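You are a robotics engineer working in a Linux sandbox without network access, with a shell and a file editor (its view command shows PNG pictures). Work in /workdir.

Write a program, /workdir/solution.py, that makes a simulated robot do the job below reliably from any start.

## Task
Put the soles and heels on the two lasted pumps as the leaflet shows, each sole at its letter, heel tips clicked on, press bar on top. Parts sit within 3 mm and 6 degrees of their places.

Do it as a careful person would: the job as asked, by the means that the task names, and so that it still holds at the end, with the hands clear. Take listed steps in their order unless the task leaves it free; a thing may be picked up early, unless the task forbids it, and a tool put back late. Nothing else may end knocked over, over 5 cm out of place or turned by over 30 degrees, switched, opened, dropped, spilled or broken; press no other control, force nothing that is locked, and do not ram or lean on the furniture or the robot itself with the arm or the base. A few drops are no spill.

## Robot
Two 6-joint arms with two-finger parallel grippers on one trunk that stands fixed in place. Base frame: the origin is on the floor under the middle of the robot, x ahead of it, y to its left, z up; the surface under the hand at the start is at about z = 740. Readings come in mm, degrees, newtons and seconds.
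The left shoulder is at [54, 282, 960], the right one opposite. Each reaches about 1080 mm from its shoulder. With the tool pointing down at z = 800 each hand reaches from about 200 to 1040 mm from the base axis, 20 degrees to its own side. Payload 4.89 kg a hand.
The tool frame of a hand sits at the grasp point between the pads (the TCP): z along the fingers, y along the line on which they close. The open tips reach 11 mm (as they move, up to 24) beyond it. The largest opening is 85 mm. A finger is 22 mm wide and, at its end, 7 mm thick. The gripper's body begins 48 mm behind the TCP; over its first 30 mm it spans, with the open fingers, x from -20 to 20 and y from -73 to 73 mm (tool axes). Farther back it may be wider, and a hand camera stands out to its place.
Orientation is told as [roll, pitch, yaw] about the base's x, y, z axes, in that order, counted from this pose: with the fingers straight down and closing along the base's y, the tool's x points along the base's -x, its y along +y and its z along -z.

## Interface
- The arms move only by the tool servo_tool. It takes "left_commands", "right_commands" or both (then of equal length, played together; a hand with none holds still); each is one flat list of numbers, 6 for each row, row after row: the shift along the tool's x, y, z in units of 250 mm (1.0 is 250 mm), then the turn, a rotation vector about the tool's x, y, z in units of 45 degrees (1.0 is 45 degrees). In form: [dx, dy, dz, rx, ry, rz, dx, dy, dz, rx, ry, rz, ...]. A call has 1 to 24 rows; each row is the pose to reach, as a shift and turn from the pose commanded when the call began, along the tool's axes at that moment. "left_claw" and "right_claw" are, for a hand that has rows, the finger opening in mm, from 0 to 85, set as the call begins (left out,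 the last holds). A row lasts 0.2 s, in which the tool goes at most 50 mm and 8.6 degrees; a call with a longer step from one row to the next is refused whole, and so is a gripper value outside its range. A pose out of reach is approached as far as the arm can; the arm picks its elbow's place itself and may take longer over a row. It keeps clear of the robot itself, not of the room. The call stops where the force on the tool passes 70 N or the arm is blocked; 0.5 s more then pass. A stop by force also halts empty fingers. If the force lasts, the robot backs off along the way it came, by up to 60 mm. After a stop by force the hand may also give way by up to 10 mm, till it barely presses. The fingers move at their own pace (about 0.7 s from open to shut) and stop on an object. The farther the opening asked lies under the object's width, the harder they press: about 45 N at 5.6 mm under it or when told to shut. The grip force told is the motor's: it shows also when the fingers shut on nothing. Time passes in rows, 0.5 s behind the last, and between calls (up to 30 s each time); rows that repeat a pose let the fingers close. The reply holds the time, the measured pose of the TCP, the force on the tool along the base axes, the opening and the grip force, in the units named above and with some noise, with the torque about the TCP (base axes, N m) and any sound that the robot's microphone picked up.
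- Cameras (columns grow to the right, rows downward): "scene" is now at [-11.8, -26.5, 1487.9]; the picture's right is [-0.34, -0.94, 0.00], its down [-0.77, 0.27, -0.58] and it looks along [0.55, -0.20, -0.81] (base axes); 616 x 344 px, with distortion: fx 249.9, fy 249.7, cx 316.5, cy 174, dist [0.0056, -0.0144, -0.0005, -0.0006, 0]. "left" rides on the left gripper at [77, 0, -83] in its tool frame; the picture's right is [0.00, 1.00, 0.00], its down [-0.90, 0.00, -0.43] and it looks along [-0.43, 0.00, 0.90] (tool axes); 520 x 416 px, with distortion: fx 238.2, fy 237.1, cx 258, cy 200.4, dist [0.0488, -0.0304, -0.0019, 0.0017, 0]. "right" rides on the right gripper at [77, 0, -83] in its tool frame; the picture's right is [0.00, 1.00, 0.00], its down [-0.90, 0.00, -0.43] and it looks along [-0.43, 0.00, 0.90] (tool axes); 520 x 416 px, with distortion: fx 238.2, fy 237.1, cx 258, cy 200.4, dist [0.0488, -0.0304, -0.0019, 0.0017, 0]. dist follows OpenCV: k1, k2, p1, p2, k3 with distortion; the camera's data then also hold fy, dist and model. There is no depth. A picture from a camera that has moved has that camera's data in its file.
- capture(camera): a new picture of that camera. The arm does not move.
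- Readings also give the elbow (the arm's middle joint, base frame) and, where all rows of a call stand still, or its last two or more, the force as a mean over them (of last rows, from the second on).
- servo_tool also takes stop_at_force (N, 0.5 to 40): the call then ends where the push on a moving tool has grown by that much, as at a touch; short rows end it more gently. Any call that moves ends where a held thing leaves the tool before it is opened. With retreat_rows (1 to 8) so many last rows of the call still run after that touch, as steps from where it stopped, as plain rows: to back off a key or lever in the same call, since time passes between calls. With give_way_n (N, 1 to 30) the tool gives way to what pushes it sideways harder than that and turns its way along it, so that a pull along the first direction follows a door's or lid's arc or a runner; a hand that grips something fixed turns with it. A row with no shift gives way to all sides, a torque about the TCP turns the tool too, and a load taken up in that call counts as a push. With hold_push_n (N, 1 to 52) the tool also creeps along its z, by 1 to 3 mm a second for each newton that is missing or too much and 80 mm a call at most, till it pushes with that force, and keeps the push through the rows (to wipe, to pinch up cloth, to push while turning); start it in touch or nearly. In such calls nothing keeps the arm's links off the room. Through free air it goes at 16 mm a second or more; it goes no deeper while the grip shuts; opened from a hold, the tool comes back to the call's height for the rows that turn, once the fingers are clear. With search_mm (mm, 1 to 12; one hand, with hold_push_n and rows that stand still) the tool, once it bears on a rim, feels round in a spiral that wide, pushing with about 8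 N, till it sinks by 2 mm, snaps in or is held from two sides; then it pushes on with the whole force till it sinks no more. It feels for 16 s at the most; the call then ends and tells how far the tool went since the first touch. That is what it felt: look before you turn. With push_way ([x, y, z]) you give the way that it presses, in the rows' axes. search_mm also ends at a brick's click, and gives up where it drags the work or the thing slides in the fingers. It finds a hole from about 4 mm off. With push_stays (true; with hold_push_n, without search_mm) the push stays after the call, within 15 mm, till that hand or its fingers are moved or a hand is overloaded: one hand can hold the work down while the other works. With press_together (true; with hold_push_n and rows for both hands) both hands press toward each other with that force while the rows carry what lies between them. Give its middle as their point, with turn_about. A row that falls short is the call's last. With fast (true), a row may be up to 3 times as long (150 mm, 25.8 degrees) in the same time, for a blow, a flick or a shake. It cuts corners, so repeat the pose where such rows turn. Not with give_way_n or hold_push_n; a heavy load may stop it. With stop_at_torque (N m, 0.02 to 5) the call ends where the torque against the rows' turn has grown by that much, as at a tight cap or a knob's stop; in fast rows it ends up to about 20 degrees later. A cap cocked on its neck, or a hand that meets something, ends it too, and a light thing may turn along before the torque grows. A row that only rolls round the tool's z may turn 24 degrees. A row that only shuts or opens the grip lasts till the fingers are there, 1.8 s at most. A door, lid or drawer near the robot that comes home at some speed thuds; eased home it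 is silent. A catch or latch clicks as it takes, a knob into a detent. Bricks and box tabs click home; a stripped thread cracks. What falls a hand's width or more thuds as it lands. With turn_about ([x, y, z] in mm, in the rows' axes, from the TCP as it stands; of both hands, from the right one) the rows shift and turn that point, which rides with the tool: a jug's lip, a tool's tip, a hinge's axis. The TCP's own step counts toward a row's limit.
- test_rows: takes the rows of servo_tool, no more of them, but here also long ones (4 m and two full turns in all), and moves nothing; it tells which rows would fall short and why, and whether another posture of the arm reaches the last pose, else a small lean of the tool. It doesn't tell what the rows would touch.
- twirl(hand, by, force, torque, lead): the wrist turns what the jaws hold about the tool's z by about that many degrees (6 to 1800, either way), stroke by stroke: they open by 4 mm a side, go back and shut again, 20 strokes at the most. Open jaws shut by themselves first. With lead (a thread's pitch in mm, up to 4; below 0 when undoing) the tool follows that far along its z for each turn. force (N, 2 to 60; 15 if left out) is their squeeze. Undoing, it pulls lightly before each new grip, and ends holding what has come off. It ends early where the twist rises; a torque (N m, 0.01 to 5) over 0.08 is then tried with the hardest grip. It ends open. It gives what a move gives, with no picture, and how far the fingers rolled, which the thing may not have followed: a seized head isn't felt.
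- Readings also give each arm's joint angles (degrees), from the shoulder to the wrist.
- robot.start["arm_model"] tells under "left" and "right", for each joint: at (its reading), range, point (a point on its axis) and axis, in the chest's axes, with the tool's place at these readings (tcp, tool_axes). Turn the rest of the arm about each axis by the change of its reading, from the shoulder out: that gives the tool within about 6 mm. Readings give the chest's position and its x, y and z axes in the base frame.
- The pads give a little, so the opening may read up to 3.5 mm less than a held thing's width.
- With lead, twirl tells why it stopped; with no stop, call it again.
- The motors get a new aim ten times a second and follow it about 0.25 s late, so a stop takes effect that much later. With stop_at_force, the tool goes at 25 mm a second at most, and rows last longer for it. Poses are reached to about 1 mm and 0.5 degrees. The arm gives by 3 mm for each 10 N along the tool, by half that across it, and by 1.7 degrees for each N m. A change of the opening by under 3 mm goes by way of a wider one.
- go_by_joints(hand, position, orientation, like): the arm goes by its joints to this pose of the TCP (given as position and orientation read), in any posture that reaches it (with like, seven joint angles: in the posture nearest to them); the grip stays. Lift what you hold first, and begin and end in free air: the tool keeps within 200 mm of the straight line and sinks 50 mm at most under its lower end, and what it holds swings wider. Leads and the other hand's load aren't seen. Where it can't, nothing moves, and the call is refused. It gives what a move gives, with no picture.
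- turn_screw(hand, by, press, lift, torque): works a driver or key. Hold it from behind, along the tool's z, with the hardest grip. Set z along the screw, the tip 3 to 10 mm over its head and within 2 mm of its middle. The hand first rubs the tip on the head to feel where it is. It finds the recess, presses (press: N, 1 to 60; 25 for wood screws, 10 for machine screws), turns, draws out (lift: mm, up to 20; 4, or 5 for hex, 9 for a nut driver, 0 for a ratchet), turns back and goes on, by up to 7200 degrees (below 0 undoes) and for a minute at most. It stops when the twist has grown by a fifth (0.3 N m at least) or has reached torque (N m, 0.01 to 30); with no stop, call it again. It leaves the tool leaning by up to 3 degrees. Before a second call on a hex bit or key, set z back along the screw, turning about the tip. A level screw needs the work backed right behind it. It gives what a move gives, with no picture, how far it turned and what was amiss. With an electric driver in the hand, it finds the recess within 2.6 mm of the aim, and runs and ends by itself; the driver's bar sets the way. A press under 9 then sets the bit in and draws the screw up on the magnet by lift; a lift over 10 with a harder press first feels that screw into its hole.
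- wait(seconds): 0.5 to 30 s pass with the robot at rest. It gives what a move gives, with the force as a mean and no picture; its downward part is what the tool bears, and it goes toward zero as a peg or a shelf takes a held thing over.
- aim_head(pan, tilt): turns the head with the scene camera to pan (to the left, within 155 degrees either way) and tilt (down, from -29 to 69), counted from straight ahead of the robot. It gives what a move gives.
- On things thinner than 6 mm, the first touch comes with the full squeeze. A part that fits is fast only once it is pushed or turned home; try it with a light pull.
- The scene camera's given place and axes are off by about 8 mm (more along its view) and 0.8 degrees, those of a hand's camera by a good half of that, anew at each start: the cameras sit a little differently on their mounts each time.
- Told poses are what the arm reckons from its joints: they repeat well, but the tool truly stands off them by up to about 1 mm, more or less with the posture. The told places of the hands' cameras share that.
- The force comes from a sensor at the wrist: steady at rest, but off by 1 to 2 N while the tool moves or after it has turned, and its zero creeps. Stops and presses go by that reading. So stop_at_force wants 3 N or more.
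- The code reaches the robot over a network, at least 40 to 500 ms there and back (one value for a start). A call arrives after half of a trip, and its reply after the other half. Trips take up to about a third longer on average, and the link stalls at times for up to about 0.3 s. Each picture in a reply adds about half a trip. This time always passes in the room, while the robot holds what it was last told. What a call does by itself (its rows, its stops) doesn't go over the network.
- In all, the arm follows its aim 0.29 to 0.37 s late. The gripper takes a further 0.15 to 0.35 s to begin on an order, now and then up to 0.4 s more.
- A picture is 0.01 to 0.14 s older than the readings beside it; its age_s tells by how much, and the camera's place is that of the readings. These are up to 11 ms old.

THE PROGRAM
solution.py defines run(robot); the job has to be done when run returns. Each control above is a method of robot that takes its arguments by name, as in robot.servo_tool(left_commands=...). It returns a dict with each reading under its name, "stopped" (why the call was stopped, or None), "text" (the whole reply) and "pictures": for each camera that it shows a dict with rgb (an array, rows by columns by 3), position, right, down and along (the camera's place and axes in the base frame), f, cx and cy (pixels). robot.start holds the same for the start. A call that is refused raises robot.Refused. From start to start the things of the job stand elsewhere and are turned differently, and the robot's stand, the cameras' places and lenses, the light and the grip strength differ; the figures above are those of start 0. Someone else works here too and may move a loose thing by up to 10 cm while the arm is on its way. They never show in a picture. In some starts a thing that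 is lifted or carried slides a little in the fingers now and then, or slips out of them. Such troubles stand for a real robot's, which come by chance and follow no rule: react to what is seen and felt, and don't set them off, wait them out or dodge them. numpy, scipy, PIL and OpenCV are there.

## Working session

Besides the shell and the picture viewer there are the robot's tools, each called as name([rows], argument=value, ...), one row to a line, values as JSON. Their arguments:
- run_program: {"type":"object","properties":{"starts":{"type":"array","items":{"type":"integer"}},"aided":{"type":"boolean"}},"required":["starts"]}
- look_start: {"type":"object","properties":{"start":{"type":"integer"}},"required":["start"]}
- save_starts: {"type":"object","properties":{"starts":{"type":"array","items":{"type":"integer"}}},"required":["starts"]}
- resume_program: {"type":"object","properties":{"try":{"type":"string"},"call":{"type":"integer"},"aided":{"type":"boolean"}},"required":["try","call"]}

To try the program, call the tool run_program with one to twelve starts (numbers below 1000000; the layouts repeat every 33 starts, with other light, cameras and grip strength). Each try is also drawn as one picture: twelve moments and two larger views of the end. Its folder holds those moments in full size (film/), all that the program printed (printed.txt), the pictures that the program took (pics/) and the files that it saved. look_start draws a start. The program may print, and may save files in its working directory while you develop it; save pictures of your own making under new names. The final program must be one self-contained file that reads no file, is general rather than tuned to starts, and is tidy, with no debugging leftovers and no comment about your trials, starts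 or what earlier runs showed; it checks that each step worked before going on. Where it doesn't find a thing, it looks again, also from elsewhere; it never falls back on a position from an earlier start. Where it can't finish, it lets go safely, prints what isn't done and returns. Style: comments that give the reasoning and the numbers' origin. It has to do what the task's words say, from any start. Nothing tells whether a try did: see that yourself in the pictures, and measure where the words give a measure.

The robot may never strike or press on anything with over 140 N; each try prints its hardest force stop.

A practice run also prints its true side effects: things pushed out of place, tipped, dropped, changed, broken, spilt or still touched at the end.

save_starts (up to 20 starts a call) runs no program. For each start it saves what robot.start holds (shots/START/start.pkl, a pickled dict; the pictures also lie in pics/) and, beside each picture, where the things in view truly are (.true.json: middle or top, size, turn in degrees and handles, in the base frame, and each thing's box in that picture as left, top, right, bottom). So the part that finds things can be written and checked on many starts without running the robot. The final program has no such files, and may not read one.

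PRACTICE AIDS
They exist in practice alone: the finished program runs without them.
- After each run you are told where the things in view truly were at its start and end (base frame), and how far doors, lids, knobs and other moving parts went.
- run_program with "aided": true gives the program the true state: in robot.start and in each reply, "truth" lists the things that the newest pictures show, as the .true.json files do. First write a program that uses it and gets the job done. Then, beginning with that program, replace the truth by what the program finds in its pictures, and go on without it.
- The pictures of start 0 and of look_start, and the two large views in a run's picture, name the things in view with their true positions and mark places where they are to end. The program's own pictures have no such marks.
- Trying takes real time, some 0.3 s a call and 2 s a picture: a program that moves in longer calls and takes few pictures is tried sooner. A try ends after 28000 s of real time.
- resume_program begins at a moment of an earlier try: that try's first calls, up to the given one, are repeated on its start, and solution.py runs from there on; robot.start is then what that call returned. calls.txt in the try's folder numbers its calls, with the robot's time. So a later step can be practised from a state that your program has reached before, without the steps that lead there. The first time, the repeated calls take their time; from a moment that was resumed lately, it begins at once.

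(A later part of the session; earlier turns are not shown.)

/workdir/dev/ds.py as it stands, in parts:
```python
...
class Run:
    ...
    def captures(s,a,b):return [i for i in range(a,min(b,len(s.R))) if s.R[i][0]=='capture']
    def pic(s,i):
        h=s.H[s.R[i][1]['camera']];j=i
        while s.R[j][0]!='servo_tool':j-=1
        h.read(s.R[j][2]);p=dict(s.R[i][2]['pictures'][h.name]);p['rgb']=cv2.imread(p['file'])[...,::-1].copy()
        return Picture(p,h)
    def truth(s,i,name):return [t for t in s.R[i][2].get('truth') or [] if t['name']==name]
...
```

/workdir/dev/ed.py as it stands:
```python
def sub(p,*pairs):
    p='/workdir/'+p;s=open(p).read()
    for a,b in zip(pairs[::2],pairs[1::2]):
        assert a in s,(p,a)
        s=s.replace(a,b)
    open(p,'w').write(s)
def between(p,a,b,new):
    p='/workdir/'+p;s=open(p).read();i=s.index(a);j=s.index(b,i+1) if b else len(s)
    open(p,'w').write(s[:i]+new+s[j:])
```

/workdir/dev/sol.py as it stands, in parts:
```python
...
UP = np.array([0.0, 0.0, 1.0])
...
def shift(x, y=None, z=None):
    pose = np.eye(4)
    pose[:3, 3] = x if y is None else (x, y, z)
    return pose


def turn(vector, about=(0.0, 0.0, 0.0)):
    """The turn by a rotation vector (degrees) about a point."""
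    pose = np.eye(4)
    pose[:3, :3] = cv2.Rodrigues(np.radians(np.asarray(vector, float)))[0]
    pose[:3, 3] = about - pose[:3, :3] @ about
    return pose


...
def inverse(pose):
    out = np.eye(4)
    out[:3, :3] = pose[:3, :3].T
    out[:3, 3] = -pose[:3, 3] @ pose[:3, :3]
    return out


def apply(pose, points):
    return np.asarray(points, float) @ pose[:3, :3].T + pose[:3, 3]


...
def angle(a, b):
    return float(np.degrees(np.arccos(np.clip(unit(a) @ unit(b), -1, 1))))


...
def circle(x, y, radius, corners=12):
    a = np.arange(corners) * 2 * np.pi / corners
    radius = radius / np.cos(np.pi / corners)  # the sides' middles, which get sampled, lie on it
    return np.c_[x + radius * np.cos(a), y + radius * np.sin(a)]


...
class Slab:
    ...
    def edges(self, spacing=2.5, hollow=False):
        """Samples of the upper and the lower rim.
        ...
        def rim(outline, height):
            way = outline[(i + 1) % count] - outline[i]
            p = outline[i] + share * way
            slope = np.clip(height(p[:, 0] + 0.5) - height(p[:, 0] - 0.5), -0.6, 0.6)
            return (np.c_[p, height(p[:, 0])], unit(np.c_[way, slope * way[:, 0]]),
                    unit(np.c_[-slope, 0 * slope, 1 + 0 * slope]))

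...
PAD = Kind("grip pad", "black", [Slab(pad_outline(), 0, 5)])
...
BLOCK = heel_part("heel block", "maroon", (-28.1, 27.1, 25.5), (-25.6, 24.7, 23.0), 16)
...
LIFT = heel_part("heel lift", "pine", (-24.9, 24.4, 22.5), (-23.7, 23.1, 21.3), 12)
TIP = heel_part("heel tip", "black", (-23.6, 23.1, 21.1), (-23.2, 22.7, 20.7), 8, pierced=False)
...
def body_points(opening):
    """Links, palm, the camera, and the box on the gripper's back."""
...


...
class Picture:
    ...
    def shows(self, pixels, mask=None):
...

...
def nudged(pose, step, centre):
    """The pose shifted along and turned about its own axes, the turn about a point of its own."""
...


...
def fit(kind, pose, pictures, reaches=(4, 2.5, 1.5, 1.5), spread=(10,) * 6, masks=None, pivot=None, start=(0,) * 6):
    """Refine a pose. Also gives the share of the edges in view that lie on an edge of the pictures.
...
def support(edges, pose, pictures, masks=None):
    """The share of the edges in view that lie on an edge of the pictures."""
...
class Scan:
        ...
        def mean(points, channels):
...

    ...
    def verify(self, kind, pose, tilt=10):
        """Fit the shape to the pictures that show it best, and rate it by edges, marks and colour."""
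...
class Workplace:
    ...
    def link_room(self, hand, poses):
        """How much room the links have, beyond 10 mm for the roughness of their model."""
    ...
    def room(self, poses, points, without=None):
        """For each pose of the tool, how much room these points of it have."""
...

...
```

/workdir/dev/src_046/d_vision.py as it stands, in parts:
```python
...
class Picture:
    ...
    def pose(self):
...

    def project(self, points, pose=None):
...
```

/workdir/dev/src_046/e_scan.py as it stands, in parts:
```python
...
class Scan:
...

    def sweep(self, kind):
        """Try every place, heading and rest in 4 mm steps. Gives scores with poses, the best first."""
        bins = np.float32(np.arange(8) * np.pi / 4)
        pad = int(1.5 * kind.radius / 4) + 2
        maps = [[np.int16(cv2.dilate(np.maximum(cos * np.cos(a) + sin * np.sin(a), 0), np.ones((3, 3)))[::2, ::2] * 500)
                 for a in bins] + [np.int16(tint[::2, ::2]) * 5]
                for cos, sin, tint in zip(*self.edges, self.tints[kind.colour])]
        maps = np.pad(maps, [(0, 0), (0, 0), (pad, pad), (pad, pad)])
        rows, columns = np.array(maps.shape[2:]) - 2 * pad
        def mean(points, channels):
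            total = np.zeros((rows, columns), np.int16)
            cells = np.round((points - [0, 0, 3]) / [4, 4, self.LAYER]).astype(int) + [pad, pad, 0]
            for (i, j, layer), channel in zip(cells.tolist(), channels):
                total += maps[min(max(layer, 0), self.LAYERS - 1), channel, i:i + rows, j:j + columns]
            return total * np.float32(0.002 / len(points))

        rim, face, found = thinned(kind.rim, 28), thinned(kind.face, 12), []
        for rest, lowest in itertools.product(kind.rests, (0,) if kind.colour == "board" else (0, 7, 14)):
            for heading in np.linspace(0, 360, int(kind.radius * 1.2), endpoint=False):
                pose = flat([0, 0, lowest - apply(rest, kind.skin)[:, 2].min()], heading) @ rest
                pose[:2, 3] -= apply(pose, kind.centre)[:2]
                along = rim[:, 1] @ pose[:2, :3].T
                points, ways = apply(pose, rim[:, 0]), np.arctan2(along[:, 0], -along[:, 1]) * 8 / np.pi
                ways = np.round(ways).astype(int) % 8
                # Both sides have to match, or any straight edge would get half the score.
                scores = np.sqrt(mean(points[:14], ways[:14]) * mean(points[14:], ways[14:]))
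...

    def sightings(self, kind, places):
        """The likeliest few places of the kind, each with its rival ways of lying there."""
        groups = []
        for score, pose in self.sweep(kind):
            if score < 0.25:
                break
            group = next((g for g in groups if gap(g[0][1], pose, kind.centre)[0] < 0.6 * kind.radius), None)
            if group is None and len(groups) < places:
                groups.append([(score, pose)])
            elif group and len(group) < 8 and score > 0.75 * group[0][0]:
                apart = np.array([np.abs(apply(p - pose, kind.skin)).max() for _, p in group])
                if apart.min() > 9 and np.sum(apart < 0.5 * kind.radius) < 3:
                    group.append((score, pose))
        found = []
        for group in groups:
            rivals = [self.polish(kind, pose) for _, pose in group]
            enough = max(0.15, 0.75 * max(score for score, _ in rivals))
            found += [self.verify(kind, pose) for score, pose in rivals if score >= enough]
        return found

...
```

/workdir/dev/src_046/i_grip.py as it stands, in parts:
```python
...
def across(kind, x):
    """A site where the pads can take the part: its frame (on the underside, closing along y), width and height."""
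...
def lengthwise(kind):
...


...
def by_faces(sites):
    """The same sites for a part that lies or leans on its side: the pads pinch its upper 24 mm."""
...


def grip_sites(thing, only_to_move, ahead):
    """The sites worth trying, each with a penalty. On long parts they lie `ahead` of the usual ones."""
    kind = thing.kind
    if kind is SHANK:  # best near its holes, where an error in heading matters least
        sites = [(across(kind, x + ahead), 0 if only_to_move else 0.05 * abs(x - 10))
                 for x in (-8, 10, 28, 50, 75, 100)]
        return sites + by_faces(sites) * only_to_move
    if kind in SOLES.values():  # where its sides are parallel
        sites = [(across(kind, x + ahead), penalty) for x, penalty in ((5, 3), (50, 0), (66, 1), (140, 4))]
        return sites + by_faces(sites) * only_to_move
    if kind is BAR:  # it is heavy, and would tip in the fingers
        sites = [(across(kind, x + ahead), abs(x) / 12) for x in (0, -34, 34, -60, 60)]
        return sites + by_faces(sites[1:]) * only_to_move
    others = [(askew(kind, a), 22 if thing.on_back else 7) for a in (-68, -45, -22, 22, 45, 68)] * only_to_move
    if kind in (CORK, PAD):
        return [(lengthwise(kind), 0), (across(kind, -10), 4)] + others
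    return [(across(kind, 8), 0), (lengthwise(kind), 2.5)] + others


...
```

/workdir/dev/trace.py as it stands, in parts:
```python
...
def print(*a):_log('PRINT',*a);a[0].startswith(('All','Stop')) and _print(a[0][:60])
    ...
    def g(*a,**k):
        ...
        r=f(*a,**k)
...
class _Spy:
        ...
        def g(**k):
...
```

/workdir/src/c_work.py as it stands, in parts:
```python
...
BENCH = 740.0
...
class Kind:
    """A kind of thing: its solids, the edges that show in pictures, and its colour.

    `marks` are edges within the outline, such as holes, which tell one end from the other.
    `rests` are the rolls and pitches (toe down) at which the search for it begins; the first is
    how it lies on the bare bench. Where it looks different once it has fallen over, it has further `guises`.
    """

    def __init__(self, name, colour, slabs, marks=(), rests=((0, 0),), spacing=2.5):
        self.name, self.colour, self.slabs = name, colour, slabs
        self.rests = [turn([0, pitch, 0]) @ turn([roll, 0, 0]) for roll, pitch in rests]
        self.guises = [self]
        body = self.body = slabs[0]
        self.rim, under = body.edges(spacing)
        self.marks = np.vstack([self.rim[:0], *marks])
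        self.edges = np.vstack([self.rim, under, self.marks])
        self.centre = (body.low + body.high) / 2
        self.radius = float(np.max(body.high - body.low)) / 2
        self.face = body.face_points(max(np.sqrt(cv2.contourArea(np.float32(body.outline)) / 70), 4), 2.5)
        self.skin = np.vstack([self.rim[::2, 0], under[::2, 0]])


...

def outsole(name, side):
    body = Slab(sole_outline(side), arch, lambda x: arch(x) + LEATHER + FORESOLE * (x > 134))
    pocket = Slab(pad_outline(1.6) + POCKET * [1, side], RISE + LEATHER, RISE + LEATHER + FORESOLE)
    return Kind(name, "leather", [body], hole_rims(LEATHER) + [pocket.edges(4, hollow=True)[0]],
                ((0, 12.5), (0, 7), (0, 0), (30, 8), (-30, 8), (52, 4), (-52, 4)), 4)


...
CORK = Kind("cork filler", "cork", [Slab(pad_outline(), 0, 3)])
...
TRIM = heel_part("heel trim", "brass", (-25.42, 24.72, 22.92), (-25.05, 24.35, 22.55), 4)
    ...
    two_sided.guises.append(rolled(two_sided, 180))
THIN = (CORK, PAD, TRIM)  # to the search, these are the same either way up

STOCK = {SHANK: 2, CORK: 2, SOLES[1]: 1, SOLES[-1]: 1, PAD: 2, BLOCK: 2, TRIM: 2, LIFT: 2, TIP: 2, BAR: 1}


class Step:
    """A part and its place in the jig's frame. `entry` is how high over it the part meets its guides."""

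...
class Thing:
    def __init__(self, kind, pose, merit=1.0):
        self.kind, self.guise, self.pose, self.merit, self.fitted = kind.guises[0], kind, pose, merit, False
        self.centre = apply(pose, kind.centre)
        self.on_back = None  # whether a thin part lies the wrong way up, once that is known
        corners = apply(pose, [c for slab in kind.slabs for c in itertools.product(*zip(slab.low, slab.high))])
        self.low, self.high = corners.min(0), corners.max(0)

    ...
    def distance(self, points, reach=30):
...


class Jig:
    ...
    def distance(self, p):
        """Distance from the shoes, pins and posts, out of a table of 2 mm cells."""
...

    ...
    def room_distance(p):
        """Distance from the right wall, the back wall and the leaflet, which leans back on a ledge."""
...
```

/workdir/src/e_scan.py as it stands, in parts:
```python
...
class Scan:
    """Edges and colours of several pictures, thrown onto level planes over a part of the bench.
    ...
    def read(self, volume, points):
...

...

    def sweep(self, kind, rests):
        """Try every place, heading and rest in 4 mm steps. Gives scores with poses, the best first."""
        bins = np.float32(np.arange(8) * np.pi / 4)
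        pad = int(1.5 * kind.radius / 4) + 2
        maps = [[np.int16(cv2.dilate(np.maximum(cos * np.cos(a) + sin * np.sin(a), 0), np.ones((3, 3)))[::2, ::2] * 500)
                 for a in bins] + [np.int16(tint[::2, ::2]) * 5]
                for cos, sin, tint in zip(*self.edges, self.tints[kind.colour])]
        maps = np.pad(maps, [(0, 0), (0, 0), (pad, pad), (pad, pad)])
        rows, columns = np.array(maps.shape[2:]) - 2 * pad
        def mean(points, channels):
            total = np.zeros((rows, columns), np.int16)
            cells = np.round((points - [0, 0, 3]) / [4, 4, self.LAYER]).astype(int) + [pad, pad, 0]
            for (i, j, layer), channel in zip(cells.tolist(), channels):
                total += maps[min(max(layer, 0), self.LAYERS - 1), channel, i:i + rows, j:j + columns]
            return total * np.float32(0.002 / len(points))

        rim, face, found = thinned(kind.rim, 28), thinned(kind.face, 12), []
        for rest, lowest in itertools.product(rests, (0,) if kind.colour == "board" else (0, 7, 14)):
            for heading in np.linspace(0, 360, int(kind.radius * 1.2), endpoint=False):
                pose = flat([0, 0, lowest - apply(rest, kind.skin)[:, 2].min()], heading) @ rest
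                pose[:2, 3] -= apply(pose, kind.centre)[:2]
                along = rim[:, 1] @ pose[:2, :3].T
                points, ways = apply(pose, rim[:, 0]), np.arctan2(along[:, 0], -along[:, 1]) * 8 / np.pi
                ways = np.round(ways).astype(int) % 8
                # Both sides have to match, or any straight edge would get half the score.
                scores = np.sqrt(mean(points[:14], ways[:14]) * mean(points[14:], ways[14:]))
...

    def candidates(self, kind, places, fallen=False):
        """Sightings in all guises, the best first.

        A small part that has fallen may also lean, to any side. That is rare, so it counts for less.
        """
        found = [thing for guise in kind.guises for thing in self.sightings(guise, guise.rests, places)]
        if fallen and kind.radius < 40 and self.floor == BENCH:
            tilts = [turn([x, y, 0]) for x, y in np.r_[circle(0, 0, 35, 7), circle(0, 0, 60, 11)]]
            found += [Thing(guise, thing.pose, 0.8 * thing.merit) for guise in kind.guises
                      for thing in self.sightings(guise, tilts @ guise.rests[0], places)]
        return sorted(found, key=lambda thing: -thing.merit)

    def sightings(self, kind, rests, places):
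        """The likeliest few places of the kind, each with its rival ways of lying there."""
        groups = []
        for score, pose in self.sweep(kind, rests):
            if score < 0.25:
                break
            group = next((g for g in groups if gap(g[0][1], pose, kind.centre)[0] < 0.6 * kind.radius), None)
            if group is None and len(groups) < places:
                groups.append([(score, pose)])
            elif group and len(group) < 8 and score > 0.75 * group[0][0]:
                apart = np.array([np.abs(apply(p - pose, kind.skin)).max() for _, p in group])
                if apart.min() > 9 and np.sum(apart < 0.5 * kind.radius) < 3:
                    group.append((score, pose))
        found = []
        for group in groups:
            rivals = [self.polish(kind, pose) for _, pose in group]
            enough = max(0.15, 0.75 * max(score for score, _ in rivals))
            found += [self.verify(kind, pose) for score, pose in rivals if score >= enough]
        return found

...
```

```bash
cd /workdir/dev; cat > n3.py <<'E'
from ds import *
rows=[]
for d,k,c,a,b in (('048_start327',BLOCK,[743,-404,770],219,233),('048_start334',BLOCK,[671,-494,770],214,228),('048_start335',BLOCK,[700,-570,770],215,229),('048_start332',PAD,[607,-718,768],169,183),('048_start398',TIP,[686,-575,759],404,411),('048_start325',LIFT,[817,-279,751],402,416)):
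    r=Run(d);row=[];C=r.captures(a,b)[:3]
    T=sorted([t for i in C for t in r.truth(i,k.name)],key=lambda t:np.linalg.norm(np.subtract(t['centre'],c)))
    print(d,{x:y for x,y in T[0].items() if x not in('box','boxes')} if T else None)
    if T and np.linalg.norm(np.subtract(T[0]['centre'],c))<90:c=T[0]['centre']
    for i in C:
        p=r.pic(i);u=p.project(np.array([c],float))[0];s=240*55/np.linalg.norm(p.pose[:3,3]-c)
        M=np.array([[120/s,0,120-u[0]*120/s],[0,120/s,120-u[1]*120/s]]);row.append(cv2.warpAffine(p.rgb,M,(240,240),flags=cv2.INTER_CUBIC))
    rows.append(np.hstack(row))
cv2.imwrite('a.png',np.vstack([np.hstack(rows[i:i+2]) for i in(0,2,4)])[...,::-1])
E
OMP_NUM_THREADS=1 timeout 300 python n3.py; sed -n '/^14[0-9] \|^15[0-9] \|^16[0-9] /p' ../runs/048_start328/log.txt | cut -c1-250; sed -n 120,290p ../src/d_vision.py; cat ../src/b_shapes.py
```

```text
048_start327 {'name': 'heel block', 'centre': [743.0, -405.0, 770.0], 'size': [51.0, 55.0, 16.0], 'yaw': 172.0, 'tilt': 99, 'foot_top_z': [743.0, 796.0]}
048_start334 {'name': 'heel block', 'centre': [671.0, -493.0, 770.0], 'size': [51.0, 55.0, 16.0], 'yaw': -15.0, 'tilt': 99, 'foot_top_z': [743.0, 796.0]}
048_start335 {'name': 'heel block', 'centre': [679.0, -572.0, 770.0], 'size': [51.0, 55.0, 16.0], 'yaw': -67.0, 'tilt': 99, 'foot_top_z': [743.0, 796.0]}
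048_start332 {'name': 'grip pad', 'centre': [607.0, -718.0, 768.0], 'size': [41.0, 46.0, 5.0], 'yaw': -89.0, 'tilt': 65, 'foot_top_z': [746.0, 790.0]}
048_start398 {'name': 'heel tip', 'centre': [686.0, -575.0, 759.0], 'size': [42.0, 47.0, 8.0], 'yaw': -91.0, 'tilt': 53, 'foot_top_z': [740.0, 779.0]}
048_start325 {'name': 'heel lift', 'centre': [817.0, -276.0, 751.0], 'size': [45.0, 49.0, 12.0], 'yaw': -153.0, 'tilt': 166, 'foot_top_z': [738.0, 765.0]}
141   sight 0.96/7 (-0.0 -0.0 0.0)(0.1 -0.1 0.0)  true(0.5 -0.1 -0.2)y-0 t0
143    play r 11  stop_at_f=6  off(0.1 0.3 -0.3) F(-0.3 -0.1 -0.6) w 42.9 part(-0.0 0.0 32.8)(-0.3 0.1 0.1)
144   sight 0.94/7 (-0.1 0.1 0.7)(0.2 0.2 -0.1)  true(0.1 0.1 -0.7)y0 t1
145    play r 13  stop_at_f=8  off(0.0 0.1 0.0) F(0.2 0.2 -0.5) w 42.9 part(-0.1 0.2 3.0)(-0.1 0.3 0.0)
146    play r 6  stop_at_f=5 STOP stopped in row 5 (right hand): the force on the tool changed off(0.2 0.0 4.7) F(0.0 -0.1 0.2) w 42.9 part(0.2 0.2 1.5)(0.1 0.1 0.1)
147    play r 1 claw 51  off(-0.2 0.0 -0.2) F(-0.2 0.1 -0.1) w 50.9 part(-0.1 0.6 1.5)(0.2 0.3 -0.3)
148 STEP grip pad on pump R 80
153   ref grip pad now 0.60  right H158 true(-0.1 -0.3 0.5)y0 t0
153  close r grip pad 0.92(771 -31 755)h-0 t1 true(-0.1 -0.3 0.5)y0 t0
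153  pick r c0.0 tip(0.0 0.0 0.6) z(0.00 0.00 -1.00) x(-0.0 -1.0 0.0) w46/62 drop None out(0 0 8)
154    play r 1 claw 62  off(-0.1 0.1 0.0) F(0.1 -1.9 0.2) w 62.4 
157    play r 10  stop_at_f=6  off(0.2 -0.5 -0.8) F(0.0 -0.5 0.2) w 62.4 
158    play r 5  stop_at_f=6  off(-0.6 -0.2 0.2) F(-0.3 0.0 0.0) w 62.4 
159    play r 1 claw 36  off(-0.1 -0.1 0.0) F(-0.2 0.0 -0.3) w 46.1 
161    play r 22  STOP stopped in row 22 (right hand): the force on the tool passed off(-21.5 -1.3 8.4) F(-2.8 -0.3 0.5) w 46.1 
161 PRINT grip pad on pump R: the right hand did not get there: stopped in row 22 (right hand): the force on the tool passed its limit at 70 N (the readings are from after the stop); the commanded pose is now the measured one
161  LAY_DOWN
161  spot (400.0 -520.0 740.0)(0.0 0.0 100.0) tilt 0
164    play r 7  stop_at_f=5  off(-0.2 0.2 0.1) F(-0.4 0.2 0.6) w 46.1 part(0.3 0.2 6.1)(0.0 -0.2 0.1)
165    play r 5  stop_at_f=5  off(-0.1 0.1 -0.2) F(0.1 0.0 -0.7) w 46.1 part(0.0 0.2 -0.2)(0.2 0.2 0.1)
166    play r 1 claw 54  off(0.0 0.0 0.0) F(-0.1 -0.1 -0.2) w 54.1 part(0.0 0.2 -0.2)(0.2 0.2 -0.4)
        hull = cv2.convexHull(np.int32(self.project(np.vstack([points[front], *cuts])) + 0.5))
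        cv2.fillConvexPoly(mask, hull, 0)
        cv2.polylines(mask, [hull], True, 0, 2 * margin + 1)

    def mask_gripper(self):
        self.free[:] = 0
        self.free[5:-5, 5:-5] = 1
        tool = shift(self.hand.offset) @ self.told @ inverse(MOUNT)
        for block in gripper_blocks(self.opening):
            self.blot(self.free, apply(tool, block_points(*block, 40)), 4)

    def past_shoes(self, jig, jig_pose):
        """The mask of where the bench can be seen past the gripper, the shoes and the leaflet."""
        mask = self.free.copy()
        for shoe in jig.shoes:
            x = shoe.outline[:, 0]
            for low, high in ((-30, 42), (42, 90), (90, 220)):
                part = shoe.outline[(x >= low) & (x <= high)]
                under = np.maximum(shoe.bottom(part[:, 0]), shoe.top(part[:, 0]) - 45)
                self.blot(mask, apply(jig_pose, np.vstack([np.c_[part, shoe.top(part[:, 0])], np.c_[part, under]])))
        self.blot(mask, apply(jig_pose, [(x, y, z) for x, z in ((250, 22), (250, 40), (410, 22), (410, 325))
                                         for y in (-222, 222)]))
        return mask

    def likeness(self, colour):
        """How much each pixel is of that colour, from 0 to 1."""
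        if colour == "line":
            blue = np.log(cv2.GaussianBlur(np.float32(self.rgb[..., 2]), (0, 0), 0.8) + 10)
            ridge = cv2.morphologyEx(blue, cv2.MORPH_TOPHAT, cv2.getStructuringElement(cv2.MORPH_ELLIPSE, (7, 7)))
            return cv2.dilate(ridge ** 3 / (ridge ** 3 + 0.1 ** 3), np.ones((3, 3)))
        redness, blueness, red_scatter, blue_scatter, darkest, lightest = COLOURS[colour]
        bench = np.float32(np.median(self.hand.greens, 0))
        red, green, blue = np.moveaxis(np.log((cv2.GaussianBlur(self.rgb, (0, 0), 0.6) + np.float32(2)) / bench), 2, 0)
        # In glare red and green run into their limit; blue is the last to do so.
        limit = np.log(252 / bench)
        due_green = np.minimum(blue - blueness, limit[1])
        due_red = np.minimum(blue - blueness + redness, limit[0])
        off = (((red - green - due_red + due_green) / red_scatter) ** 2 + ((green - due_green) / blue_scatter) ** 2
               + ((green - np.clip(green, darkest, lightest)) / 0.1) ** 2)
        return 1 / (1 + (off / 3) ** 2)

    def shows(self, pixels, mask=None):
        mask = self.free if mask is None else mask
        i = np.clip(pixels + 0.5, 0, np.array(mask.shape[::-1]) - 1).astype(int)
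        return mask[i[..., 1], i[..., 0]] > 0

    def find_edges(self, edges, pose, reach, mask=None):
        """Look up to `reach` pixels to each side of the edge samples that ought to show."""
        camera = self.pose
        points = apply(pose, edges[:, 0])
        pixels = self.project(points, camera)
        along, outward, wall = (self.project(apply(pose, edges[:, 0] + edges[:, k]), camera) - pixels
                                for k in (1, 3, 4))
        along = unit(along)
        normal = along[:, ::-1] * [-1, 1]
        outward, wall = np.sign(np.sum(outward * normal, 1)), np.abs(np.sum(wall * normal, 1))
        eye = unit(camera[:3, 3] - points) @ pose[:3, :3]
        face, side = np.sum(eye * edges[:, 2], 1), np.sum(eye * edges[:, 3], 1)
        inner = np.sum(edges[:, 2] * edges[:, 4], 1) > 0
        seen = np.where(inner, (face > 0.2) & (side > 0), (face > 0.2) | (side > 0.1)) & self.shows(pixels, mask)
        # A side wall under 3.5 pixels high blurs into one edge, somewhere between its two rims.
        # The crease atop a higher one is faint, and must not be mistaken for the outline below it.
        merged = (side > 0) & (wall < 3.5)
        crease = (face > 0) & (side > 0) & ~merged
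        seen &= ~crease | (wall > 1.6 * reach)
        trust = np.where(merged, 0.5 / (1 + wall ** 2), np.where(crease, 0.6, 1.0))
        points, pixels, along, normal, outward, trust = (
            a[seen] for a in (edges[:, 0], pixels, along, normal, outward * ~crease, trust))
        if not len(points):
            return Edges(points, pixels, normal, outward, trust, trust)
        steps = np.arange(-reach - 3, reach + 3.1, 0.5)
        line = pixels[:, None] + steps[:, None] * normal[:, None]
        profile = sum(cv2.remap(self.opponent, np.float32(line + k * along[:, None]), None, cv2.INTER_CUBIC,
                                borderMode=cv2.BORDER_REPLICATE) for k in (-0.8, 0.8))
        slope = np.linalg.norm(ndimage.gaussian_filter1d(profile, 1.4, axis=1, order=1), axis=2)[:, 5:-5]
        before, here, after = slope[:, :-2], slope[:, 1:-1], slope[:, 2:]
        steps = steps[6:-6]
        merit = ((here > before) & (here >= after) & self.shows(line[:, 6:-6], mask)) * here / (here + 12)
        merit = merit * np.exp(-1.1 * (steps / reach) ** 2)
        best = np.arange(len(points)), merit.argmax(1)
        before, here, after = before[best], here[best], after[best]
        offset = steps[best[1]] + np.clip(0.25 * (before - after) / np.minimum(before - 2 * here + after, -1e-6), -1, 1)
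        clear = (merit[best] > 0) * here ** 2 / (here ** 2 + 3.5 ** 2)  # noise is about 1.5 levels a pixel
        return Edges(points, pixels + offset[:, None] * normal, normal, outward, trust, clear)

    def misfit(self, found, pose, camera=None):
        """By how many pixels the edge samples, in this pose, miss the edges found."""
        return np.sum((self.project(apply(pose, found.points), camera) - found.pixels) * found.normal, 1)


def nudged(pose, step, centre):
    """The pose shifted along and turned about its own axes, the turn about a point of its own."""
    return pose @ shift(step[:3]) @ turn(step[3:6], centre)


def solve(errors, guess, spread, weight, scale):
    """One robust Gauss-Newton step; the unknowns are expected within `spread` of zero."""
    error = errors(guess)
    slopes = np.array([(errors(guess + 1e-3 * e) - error) / 1e-3 for e in np.eye(len(guess))]).T
    step = np.zeros(len(guess))
    for round_ in range(5):
        width = scale * (2 if round_ == 0 else 1)
        w = weight / (1 + ((error + slopes @ step) / width) ** 2) ** 2
        step = -np.linalg.solve(slopes.T @ (slopes * w[:, None]) + np.diag(spread ** -2.0),
                                slopes.T @ (w * error) + guess * spread ** -2.0)
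    return guess + step, error + slopes @ step


def fit(kind, pose, pictures, reaches=(4, 2.5, 1.5, 1.5), spread=(10,) * 6, masks=None, pivot=None, start=(0,) * 6):
    """Refine a pose. Also gives the share of the edges in view that lie on an edge of the pictures.

    Blur makes light things look larger and dark ones smaller. So that this isn't taken for their
    distance, the outline may grow or shrink: that is the seventh unknown, in pixels.
    """
    step, share, pivot = np.r_[start, 0.0], 0.0, kind.centre if pivot is None else pivot
    cameras = [picture.pose for picture in pictures]
    for reach in reaches:
        now = nudged(pose, step, pivot)
        found = [picture.find_edges(kind.edges, now, reach, mask)
                 for picture, mask in zip(pictures, masks or [None] * len(pictures))]
        joined = Edges(*map(np.concatenate, zip(*found)))

        def errors(x):
            moved = nudged(pose, x, pivot)
            return x[6] * joined.outward + np.concatenate(
                [picture.misfit(edges, moved, camera) for picture, edges, camera in zip(pictures, found, cameras)])

        if joined.trust.sum() < 10:
            return pose, 0.0
        step, error = solve(errors, step, np.r_[spread, 0.7], joined.trust * joined.clear, reach / 2.5)
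        share = float(np.sum(joined.trust * joined.clear * (np.abs(error) < 0.8)) / joined.trust.sum())
    return nudged(pose, step, pivot), share


def support(edges, pose, pictures, masks=None):
    """The share of the edges in view that lie on an edge of the pictures."""
    on_edge = in_view = 0.0
    for picture, mask in zip(pictures, masks or [None] * len(pictures)):
        found = picture.find_edges(edges, pose, 1.5, mask)
        on_edge += np.sum(found.trust * found.clear * (np.abs(picture.misfit(found, pose)) < 0.8))
        in_view += found.trust.sum()
    return on_edge / max(in_view, 1)


def oversize(kind, pose, pictures):
    """By how many per cent the upper face is larger than its kind's, from views along one line.

    Only the rim's far side counts, where no side wall shows, and nothing in glare, which swells it.
    """
    def scaled(x):
        return nudged(pose, x, kind.centre) @ np.diag([1 + x[6] / 100, 1 + x[6] / 100, 1, 1])

    def errors(x):
        return np.concatenate([picture.misfit(edges, scaled(x)) for picture, edges in zip(pictures, found)])

    step, glares = np.zeros(7), [cv2.dilate(picture.rgb[..., 0], np.ones((5, 5))) >= 245 for picture in pictures]
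    for reach in (4, 2.5, 1.5, 1.5):
        found = [picture.find_edges(kind.rim, scaled(step), reach) for picture in pictures]
        weight = np.concatenate([edges.clear * (edges.trust == 1) * ~picture.shows(edges.pixels, glare)
                                 for picture, edges, glare in zip(pictures, found, glares)])
        step, _ = solve(errors, step, np.full(7, 10.0), weight, reach / 2.5)
    return step[6]


def correlation(a, b):
    """Of two patterns, at the best shift of up to two cells."""
    return float(cv2.matchTemplate(a, b[2:-2, 2:-2], cv2.TM_CCORR_NORMED).max())


def grain_of(kind, pose, pictures):
    """The pattern on the upper face in half-mm cells: coarser than the noise, finer than the shading."""
# ------------------------------------------------------------------------------------------------
# Solids. All dimensions of the work were measured in calibrated close-up pictures.
# ------------------------------------------------------------------------------------------------

def join_distances(a, b):
    """Signed distance to a solid, from the signed distances in two perpendicular directions."""
    return np.hypot(np.maximum(a, 0), np.maximum(b, 0)) + np.minimum(np.maximum(a, b), 0)


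def circle(x, y, radius, corners=12):
    a = np.arange(corners) * 2 * np.pi / corners
    radius = radius / np.cos(np.pi / corners)  # the sides' middles, which get sampled, lie on it
    return np.c_[x + radius * np.cos(a), y + radius * np.sin(a)]


def rectangle(x0, x1, y0, y1):
    return np.array([[x0, y0], [x1, y0], [x1, y1], [x0, y1]], float)


def mirrored(half):
    """A counter-clockwise outline from its left half, given from back to front."""
    half = np.array(half, float)
    return np.vstack([half * [1, -1], half[::-1]])


def level(height):
    return height if callable(height) else lambda x: np.full(np.shape(x), float(height))


class Slab:
    """An outline drawn out between two heights, which may vary along x.

    With `head`, the top has that smaller outline, so the sides lean in.
    """

    def __init__(self, outline, bottom, top, head=None):
        self.outline, self.bottom, self.top = outline, level(bottom), level(top)
        self.head = outline if head is None else head
        x = np.linspace(outline[:, 0].min(), outline[:, 0].max(), 30)
        self.low = np.r_[outline.min(0), self.bottom(x).min()]
        self.high = np.r_[outline.max(0), self.top(x).max()]
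        self.corner = self.low[:2] - 12
        size = np.ceil((self.high[:2] + 12 - self.corner) * 2).astype(int)  # half-mm cells
        inside = np.zeros(size[::-1], np.uint8)
        cv2.fillPoly(inside, [np.int32((outline - self.corner) * 32)], 1, shift=4)
        self.field = (cv2.distanceTransform(1 - inside, cv2.DIST_L2, 5)
                      - cv2.distanceTransform(inside, cv2.DIST_L2, 5) + inside) / 2

    def across(self, p):
        """Signed distance from the outline, as seen from above."""
        cell = (p[..., :2] - self.corner) * 2
        kept = np.clip(cell, 0, np.array(self.field.shape[::-1]) - 1)
        i = (kept + 0.5).astype(int)
        near = self.field[i[..., 1], i[..., 0]]
        beyond = np.maximum(np.maximum(self.low[:2] - p[..., :2], p[..., :2] - self.high[:2]), 0)
        far = np.hypot(beyond[..., 0], beyond[..., 1])
        return np.where(far > 0, np.maximum(near, far), near)

    def distance(self, p):
        x = np.clip(p[..., 0], self.low[0], self.high[0])
        return join_distances(self.across(p), np.maximum(self.bottom(x) - p[..., 2], p[..., 2] - self.top(x)))

    def edges(self, spacing=2.5, hollow=False):
        """Samples of the upper and the lower rim.

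        Each has: point, tangent, normal of the flat face, normal of the side, and the way to the
        other rim. A hollow slab is a hole or a pocket: its sides and its floor face inward.
        """
        count = len(self.outline)
        lengths = np.linalg.norm(np.roll(self.outline, -1, 0) - self.outline, axis=1)
        steps = np.where(lengths < 0.5, 0, np.maximum(1, np.round(lengths / spacing))).astype(int)
        i = np.repeat(np.arange(count), steps)
        share = np.concatenate([(np.arange(n) + 0.5) / max(n, 1) for n in steps])[:, None]

        def rim(outline, height):
            way = outline[(i + 1) % count] - outline[i]
            p = outline[i] + share * way
            slope = np.clip(height(p[:, 0] + 0.5) - height(p[:, 0] - 0.5), -0.6, 0.6)
            return (np.c_[p, height(p[:, 0])], unit(np.c_[way, slope * way[:, 0]]),
                    unit(np.c_[-slope, 0 * slope, 1 + 0 * slope]))

        upper, along, face = rim(self.head, self.top)
        lower, along_below, floor = rim(self.outline, self.bottom)
        sign = -1 if hollow else 1
        side = sign * unit(np.cross(along, upper - lower))
        return (np.stack([upper, along, face, side, lower - upper], 1),
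                np.stack([lower, along_below, -sign * floor, side, upper - lower], 1))

    def face_points(self, spacing, margin):
        x, y = np.meshgrid(*(np.arange(self.low[k] + margin + 0.5, self.high[k], spacing) for k in (0, 1)))
        p = np.c_[x.ravel(), y.ravel(), self.top(x.ravel())]
        return p[self.across(p) <= -margin]
```

View /workdir/dev/a.png

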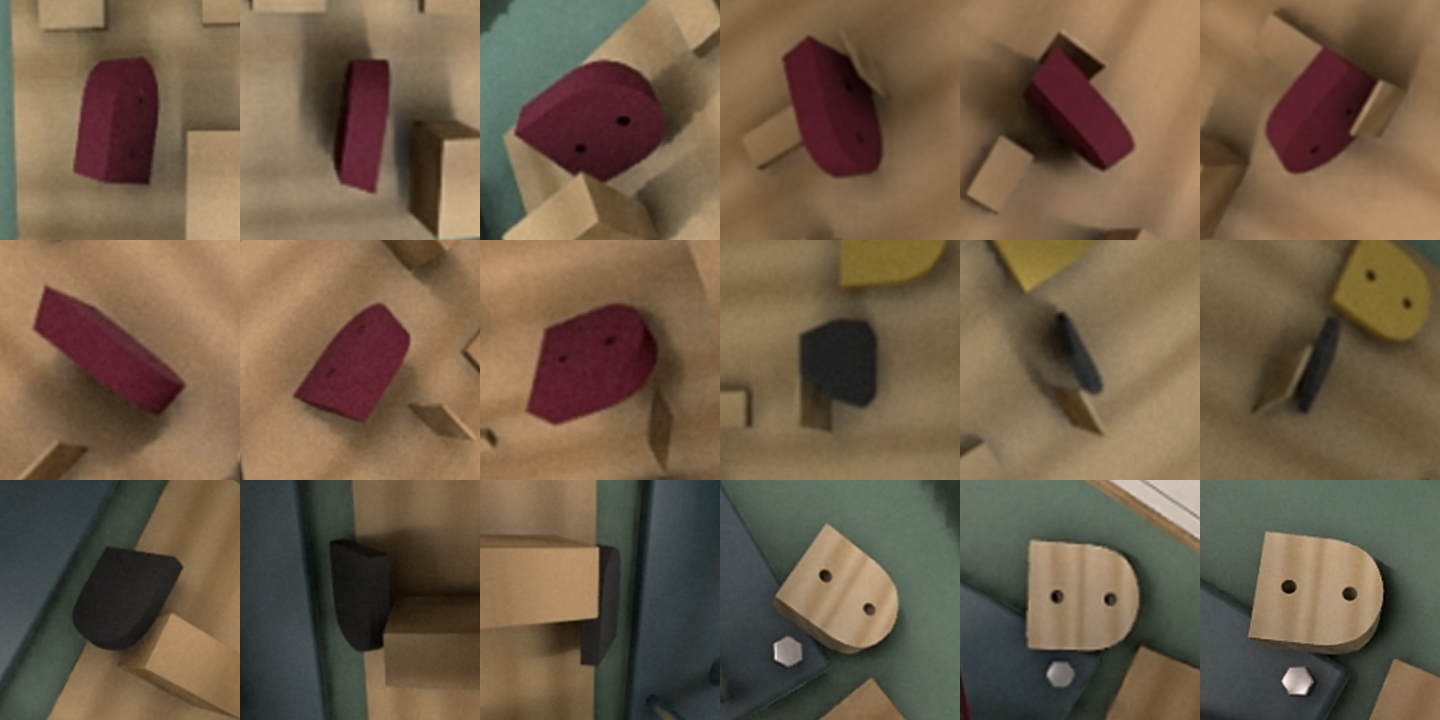

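```bash
cd /workdir; cp -r src dev/src_048; python - <<'E'
import sys;sys.path.insert(0,'dev')
from ed import *
sub('src/c_work.py','''def outsole(name, side):''','''def on_side(kind, rest):
    """The guise of a thick heel part that stands on one of its flat sides, so that another is on top."""
    guise, rims = copy.copy(kind), kind.edges[:2 * len(kind.rim)]
    guise.rests, guise.rim = [rest], rims[rims[:, 3] @ rest[2, :3] > 0.3]
    guise.face = guise.rim[:, 0] + guise.rim[:, 4] / 3
    return guise


def leaning(kind):
    """The guise of a small part that leans on something, to any side."""
    guise = copy.copy(kind)
    guise.rests = [turn([x, y, 0]) @ kind.rests[0] for x, y in np.r_[circle(0, 0, 35, 7), circle(0, 0, 60, 15)]]
    return guise


def outsole(name, side):''',
'''    how it lies on the bare bench. Where it looks different once it has fallen over, it has further `guises`.
''','''    how it lies on the bare bench. Where it looks different once it has fallen over, it has further `guises`;
    the `rare_guises` are looked for only when a part has gone missing.
''',
'''        self.guises = [self]
''','''        self.guises, self.rare_guises = [self], []
''',
'''THIN = (CORK, PAD, TRIM)  # to the search, these are the same either way up
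''','''THIN = (CORK, PAD, TRIM)  # to the search, these are the same either way up
for small_part in (*THIN, BLOCK, LIFT, TIP):
    small_part.rare_guises += map(leaning, small_part.guises)
for thick_part, taper in ((BLOCK, 9), (LIFT, 6)):
    thick_part.rare_guises += [on_side(thick_part, turn(np.multiply(axis, 90 + taper)))
                               for axis in ((1, 0, 0), (-1, 0, 0), (0, 1, 0))]
''')
between('src/e_scan.py','    def candidates(','    def sightings(','''    def candidates(self, kind, places, fallen=False):
        """Sightings in all guises, the best first. The rare ones count for less."""
        found = [thing for guise in kind.guises for thing in self.sightings(guise, places)]
        if fallen and self.floor == BENCH:
            found += [Thing(guise, thing.pose, 0.85 * thing.merit)
                      for guise in kind.rare_guises for thing in self.sightings(guise, places)]
        return sorted(found, key=lambda thing: -thing.merit)

''')
sub('src/e_scan.py','def sightings(self, kind, rests, places)','def sightings(self, kind, places)','self.sweep(kind, rests)','self.sweep(kind)','def sweep(self, kind, rests)','def sweep(self, kind)','itertools.product(rests, (0,)','itertools.product(kind.rests, (0,)')
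sub('src/i_grip.py','''    if kind in (CORK, PAD):
        return [(lengthwise(kind), 0), (across(kind, -10), 4)] + others
    return [(across(kind, 8), 0), (lengthwise(kind), 2.5)] + others
''','''    sites = ([(lengthwise(kind), 0), (across(kind, -10), 4)] if kind in (CORK, PAD)
             else [(across(kind, 8), 0), (lengthwise(kind), 2.5)])
    return sites + (others + by_faces(sites) * thing.steep) * only_to_move
''','''for a in (-68, -45, -22, 22, 45, 68)] * only_to_move''','''for a in (-68, -45, -22, 22, 45, 68)]''')
sub('src/c_work.py','''        self.on_back = None  # whether''','''        self.steep = 30 < angle(pose[:3, 2], UP) < 150
        self.on_back = None  # whether''')
E
./build.sh; cd dev; cat > n4.py <<'E'
from ds import *
import time
def show(S,k,c):
    t0=time.process_time();T=S.candidates(k,4,True)
    return [(round(float(t.merit),2),round(np.linalg.norm(t.centre-c)),round(angle(t.pose[:3,2],UP))) for t in T[:6]],'%.1fs'%(time.process_time()-t0)
for d,k,c,spans in (('048_start327',BLOCK,[743,-405,770],((219,233),(233,262))),('048_start334',BLOCK,[671,-493,770],((214,228),(228,257))),('048_start335',BLOCK,[679,-572,770],((215,229),(229,258))),('048_start332',PAD,[607,-718,768],((169,183),(183,212))),('048_start398',TIP,[686,-575,759],((384,404),(404,408),(404,411))),('048_start335',TIP,[696,-597,780],((437,450),(450,455))))[int(sys.argv[1])::2]:
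    r=Run(d);c=np.array(c,float)
    for a,b in spans:
        pics=[r.pic(i) for i in r.captures(a,b)];w=250 if b-a>8 else 65;S=Scan(r.W,pics,c-w,c+w,[k])
        print(d,k.name,a,len(pics),*show(S,k,c),flush=True)
E
(OMP_NUM_THREADS=1 timeout 200 python n4.py 1 > /tmp/o1 2>&1 &); OMP_NUM_THREADS=1 timeout 200 python n4.py 0; sleep 3; cat /tmp/o1
cat > n5.py <<'E'
from ds import *
r=Run('048_start328');W=r.W;h=W.right
h.read(r.R[159][2]);row=np.reshape(r.R[160][1]['right_commands'],(-1,6))[-1];g=h.pose@shift(row[:3]*250)@turn(row[3:]*45)
print('goal',g[:3,3],'links',W.link_room(h,g[None]),'body',W.room(g[None],body_points(46)));p=apply(g,body_points(46));d=W.distance(p);print(p[d.argmin()],W.jig.room_distance(apply(inverse(W.jig_pose),p)).min())
E
OMP_NUM_THREADS=1 timeout 100 python n5.py
```

```text
048_start327 heel block 219 3 [(0.45, 0, 99), (0.45, 0, 99), (0.45, 0, 99), (0.34, 3, 82), (0.31, 2, 103), (0.31, 0, 99)] 6.9s
048_start327 heel block 233 14 [(0.48, 0, 99), (0.48, 0, 99), (0.27, 9, 117), (0.27, 9, 117), (0.26, 9, 117), (0.26, 9, 117)] 8.1s
048_start335 heel block 215 3 [(0.4, 1, 99), (0.4, 1, 99), (0.36, 5, 88), (0.29, 7, 89), (0.26, 9, 80), (0.25, 9, 89)] 8.5s
048_start335 heel block 229 13 [(0.55, 1, 99), (0.35, 4, 81), (0.27, 9, 116), (0.27, 4, 97), (0.26, 10, 95), (0.26, 5, 81)] 6.2s
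048_start398 heel tip 384 6 [(0.63, 3, 41), (0.63, 3, 41), (0.63, 3, 41), (0.63, 3, 41), (0.54, 3, 41), (0.54, 3, 41)] 3.4s
048_start398 heel tip 404 2 [(0.42, 5, 46), (0.41, 3, 41), (0.41, 3, 4), (0.39, 3, 41), (0.37, 2, 44), (0.35, 13, 2)] 3.6s
048_start398 heel tip 404 3 [(0.44, 3, 41), (0.36, 3, 42), (0.33, 3, 43), (0.3, 1, 52), (0.28, 2, 51), (0.27, 13, 11)] 2.9s
048_start334 heel block 214 3 [(0.37, 2, 99), (0.27, 5, 105), (0.25, 4, 109), (0.25, 5, 107), (0.25, 10, 72), (0.24, 4, 72)] 6.5s
048_start334 heel block 228 13 [(0.38, 1, 99), (0.33, 13, 84), (0.28, 4, 89), (0.25, 17, 93), (0.24, 27, 92), (0.24, 4, 94)] 6.9s
048_start332 grip pad 169 3 [(0.52, 5, 62), (0.52, 5, 62), (0.49, 8, 56), (0.49, 4, 58), (0.47, 6, 56), (0.45, 163, 20)] 2.4s
048_start332 grip pad 183 12 [(0.67, 12, 38), (0.65, 13, 41), (0.61, 2, 60), (0.6, 169, 32), (0.57, 12, 42), (0.55, 169, 16)] 2.6s
048_start335 heel tip 437 3 [(0.51, 5, 35), (0.5, 5, 35), (0.5, 5, 35), (0.47, 17, 2), (0.46, 18, 5), (0.41, 15, 29)] 2.7s
048_start335 heel tip 450 2 [(0.55, 2, 38), (0.52, 4, 35), (0.51, 3, 36), (0.5, 3, 36), (0.49, 8, 23), (0.44, 16, 15)] 4.0s
goal [ 833.42 -554.8   840.93] links [-5.88] body [-9.23]
[ 853.24 -535.57  874.16] -9.231680215534482
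```

```bash
cd /workdir/dev; cat > n6.py <<'E'
from ds import *
for d,k,c,spans in (('048_start327',BLOCK,[743,-405,770],((219,233),(233,262))),('048_start334',BLOCK,[671,-493,770],((214,228),(228,257))),('048_start335',BLOCK,[679,-572,770],((215,229),(229,258))),('048_start332',PAD,[607,-718,768],((169,183),(183,212))),('048_start398',TIP,[686,-575,759],((384,404),(404,408),(404,411))),('048_start335',TIP,[696,-597,780],((437,450),(450,455))))[int(sys.argv[1])::2]:
    r=Run(d);c=np.array(c,float)
    for a,b in spans:
        pics=[r.pic(i) for i in r.captures(a,b)];S=Scan(r.W,pics,c-65,c+65,[k]);t=S.candidates(k,2,True)[0]
        best=t
        rg=np.random.default_rng(0)
        for _ in range(25):
            n=S.verify(t.guise,nudged(best.pose,rg.normal(size=6)*[1,1,1,7,7,7],k.centre))
            if n.merit>best.merit:best=n
        for t in (t,best):
            face=apply(t.pose,t.guise.face);P=[p for p,m in zip(pics,S.masks) if p.shows(p.project(face),m).mean()>.5]
            print(d,k.name,a,len(P),'merit %.2f e%.0f t%.0f share %.2f marks %.2f colour %.2f'%(t.merit,np.linalg.norm(t.centre-c),angle(t.pose[:3,2],UP),fit(k,t.pose,P,(1.5,))[1],support(k.marks,t.pose,P) if len(k.marks) else 1,S.read(S.tints[k.colour],face).mean()/100),[round(fit(k,t.pose,[p],(1.5,),(.01,)*6)[1],2) for p in P],flush=True)
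E
(OMP_NUM_THREADS=1 timeout 200 python n6.py 1 > /tmp/o1 2>&1 &); OMP_NUM_THREADS=1 timeout 200 python n6.py 0; sleep 3; cat /tmp/o1; grep -A4 "^450 around" ../runs/048_start335/log.txt | cut -c1-200
```

```text
048_start327 heel block 219 3 merit 0.45 e0 t99 share 0.81 marks 0.08 colour 0.92 [0.82, 0.83, 0.78]
048_start327 heel block 219 3 merit 0.53 e0 t99 share 0.81 marks 0.08 colour 0.92 [0.83, 0.83, 0.78]
048_start327 heel block 233 5 merit 0.48 e0 t99 share 0.77 marks 0.24 colour 0.89 [0.82, 0.74, 0.88, 0.84, 0.56]
048_start327 heel block 233 5 merit 0.56 e0 t99 share 0.77 marks 0.24 colour 0.89 [0.82, 0.75, 0.88, 0.84, 0.56]
048_start335 heel block 215 3 merit 0.35 e5 t87 share 0.46 marks 0.43 colour 0.90 [0.6, 0.41, 0.46]
048_start335 heel block 215 3 merit 0.42 e5 t80 share 0.61 marks 0.15 colour 0.94 [0.64, 0.56, 0.63]
048_start335 heel block 229 4 merit 0.33 e4 t80 share 0.47 marks 0.41 colour 0.95 [0.44, 0.44, 0.27, 0.81]
048_start335 heel block 229 4 merit 0.45 e4 t81 share 0.57 marks 0.34 colour 0.85 [0.52, 0.36, 0.37, 0.93]
048_start398 heel tip 384 5 merit 0.63 e3 t41 share 0.57 marks 1.00 colour 0.79 [0.58, 0.27, 0.43, 0.86, 0.69]
048_start398 heel tip 384 5 merit 0.71 e1 t53 share 0.65 marks 1.00 colour 0.82 [0.7, 0.34, 0.39, 0.9, 0.77]
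048_start398 heel tip 404 2 merit 0.42 e5 t46 share 0.42 marks 1.00 colour 0.87 [0.44, 0.41]
048_start398 heel tip 404 2 merit 0.49 e3 t51 share 0.48 marks 1.00 colour 0.91 [0.55, 0.44]
048_start398 heel tip 404 3 merit 0.44 e3 t41 share 0.44 marks 1.00 colour 0.83 [0.48, 0.44, 0.37]
048_start398 heel tip 404 3 merit 0.72 e1 t53 share 0.72 marks 1.00 colour 0.89 [0.85, 0.71, 0.48]
048_start334 heel block 214 3 merit 0.37 e1 t99 share 0.69 marks 0.04 colour 0.92 [0.72, 0.81, 0.63]
048_start334 heel block 214 3 merit 0.44 e2 t98 share 0.70 marks 0.04 colour 0.92 [0.72, 0.81, 0.63]
048_start334 heel block 228 5 merit 0.38 e1 t98 share 0.66 marks 0.15 colour 0.91 [0.54, 0.69, 0.9, 0.59, 0.67]
048_start334 heel block 228 5 merit 0.47 e1 t98 share 0.66 marks 0.15 colour 0.91 [0.56, 0.7, 0.88, 0.59, 0.66]
048_start332 grip pad 169 3 merit 0.52 e5 t62 share 0.61 marks 1.00 colour 0.83 [0.88, 0.55, 0.39]
048_start332 grip pad 169 3 merit 0.63 e6 t63 share 0.63 marks 1.00 colour 0.80 [0.89, 0.58, 0.46]
048_start332 grip pad 183 2 merit 0.63 e14 t39 share 0.65 marks 1.00 colour 0.64 [0.66, 0.64]
048_start332 grip pad 183 2 merit 0.67 e15 t44 share 0.69 marks 1.00 colour 0.68 [0.63, 0.76]
048_start335 heel tip 437 3 merit 0.75 e0 t46 share 0.88 marks 1.00 colour 0.89 [0.91, 0.86, 0.9]
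048_start335 heel tip 437 3 merit 0.89 e0 t46 share 0.88 marks 1.00 colour 0.89 [0.91, 0.86, 0.89]
048_start335 heel tip 450 2 merit 0.55 e2 t38 share 0.65 marks 1.00 colour 0.94 [0.56, 0.83]
048_start335 heel tip 450 2 merit 0.85 e1 t46 share 0.84 marks 1.00 colour 0.92 [0.86, 0.8]
450 around heel tip 0.71(696 -597 780)h10 t46 | heel block 0.67(685 -575 754)h-142 t177
454  close r heel tip 0.84(696 -597 780)h10 t46 
454  pick r c3.8 tip(-0.2 4.3 3.4) z(0.00 0.17 -0.98) x(-0.0 -1.0 -0.2) w47/63 drop None out(0 0 8)
455    play r 1 claw 63  off(0.0 0.0 -0.1) F(1.1 -1.7 5.1) w 63.2 
458    play r 10  stop_at_f=6  off(-0.3 0.2 0.1) F(0.2 -1.5 1.3) w 63.2 
```

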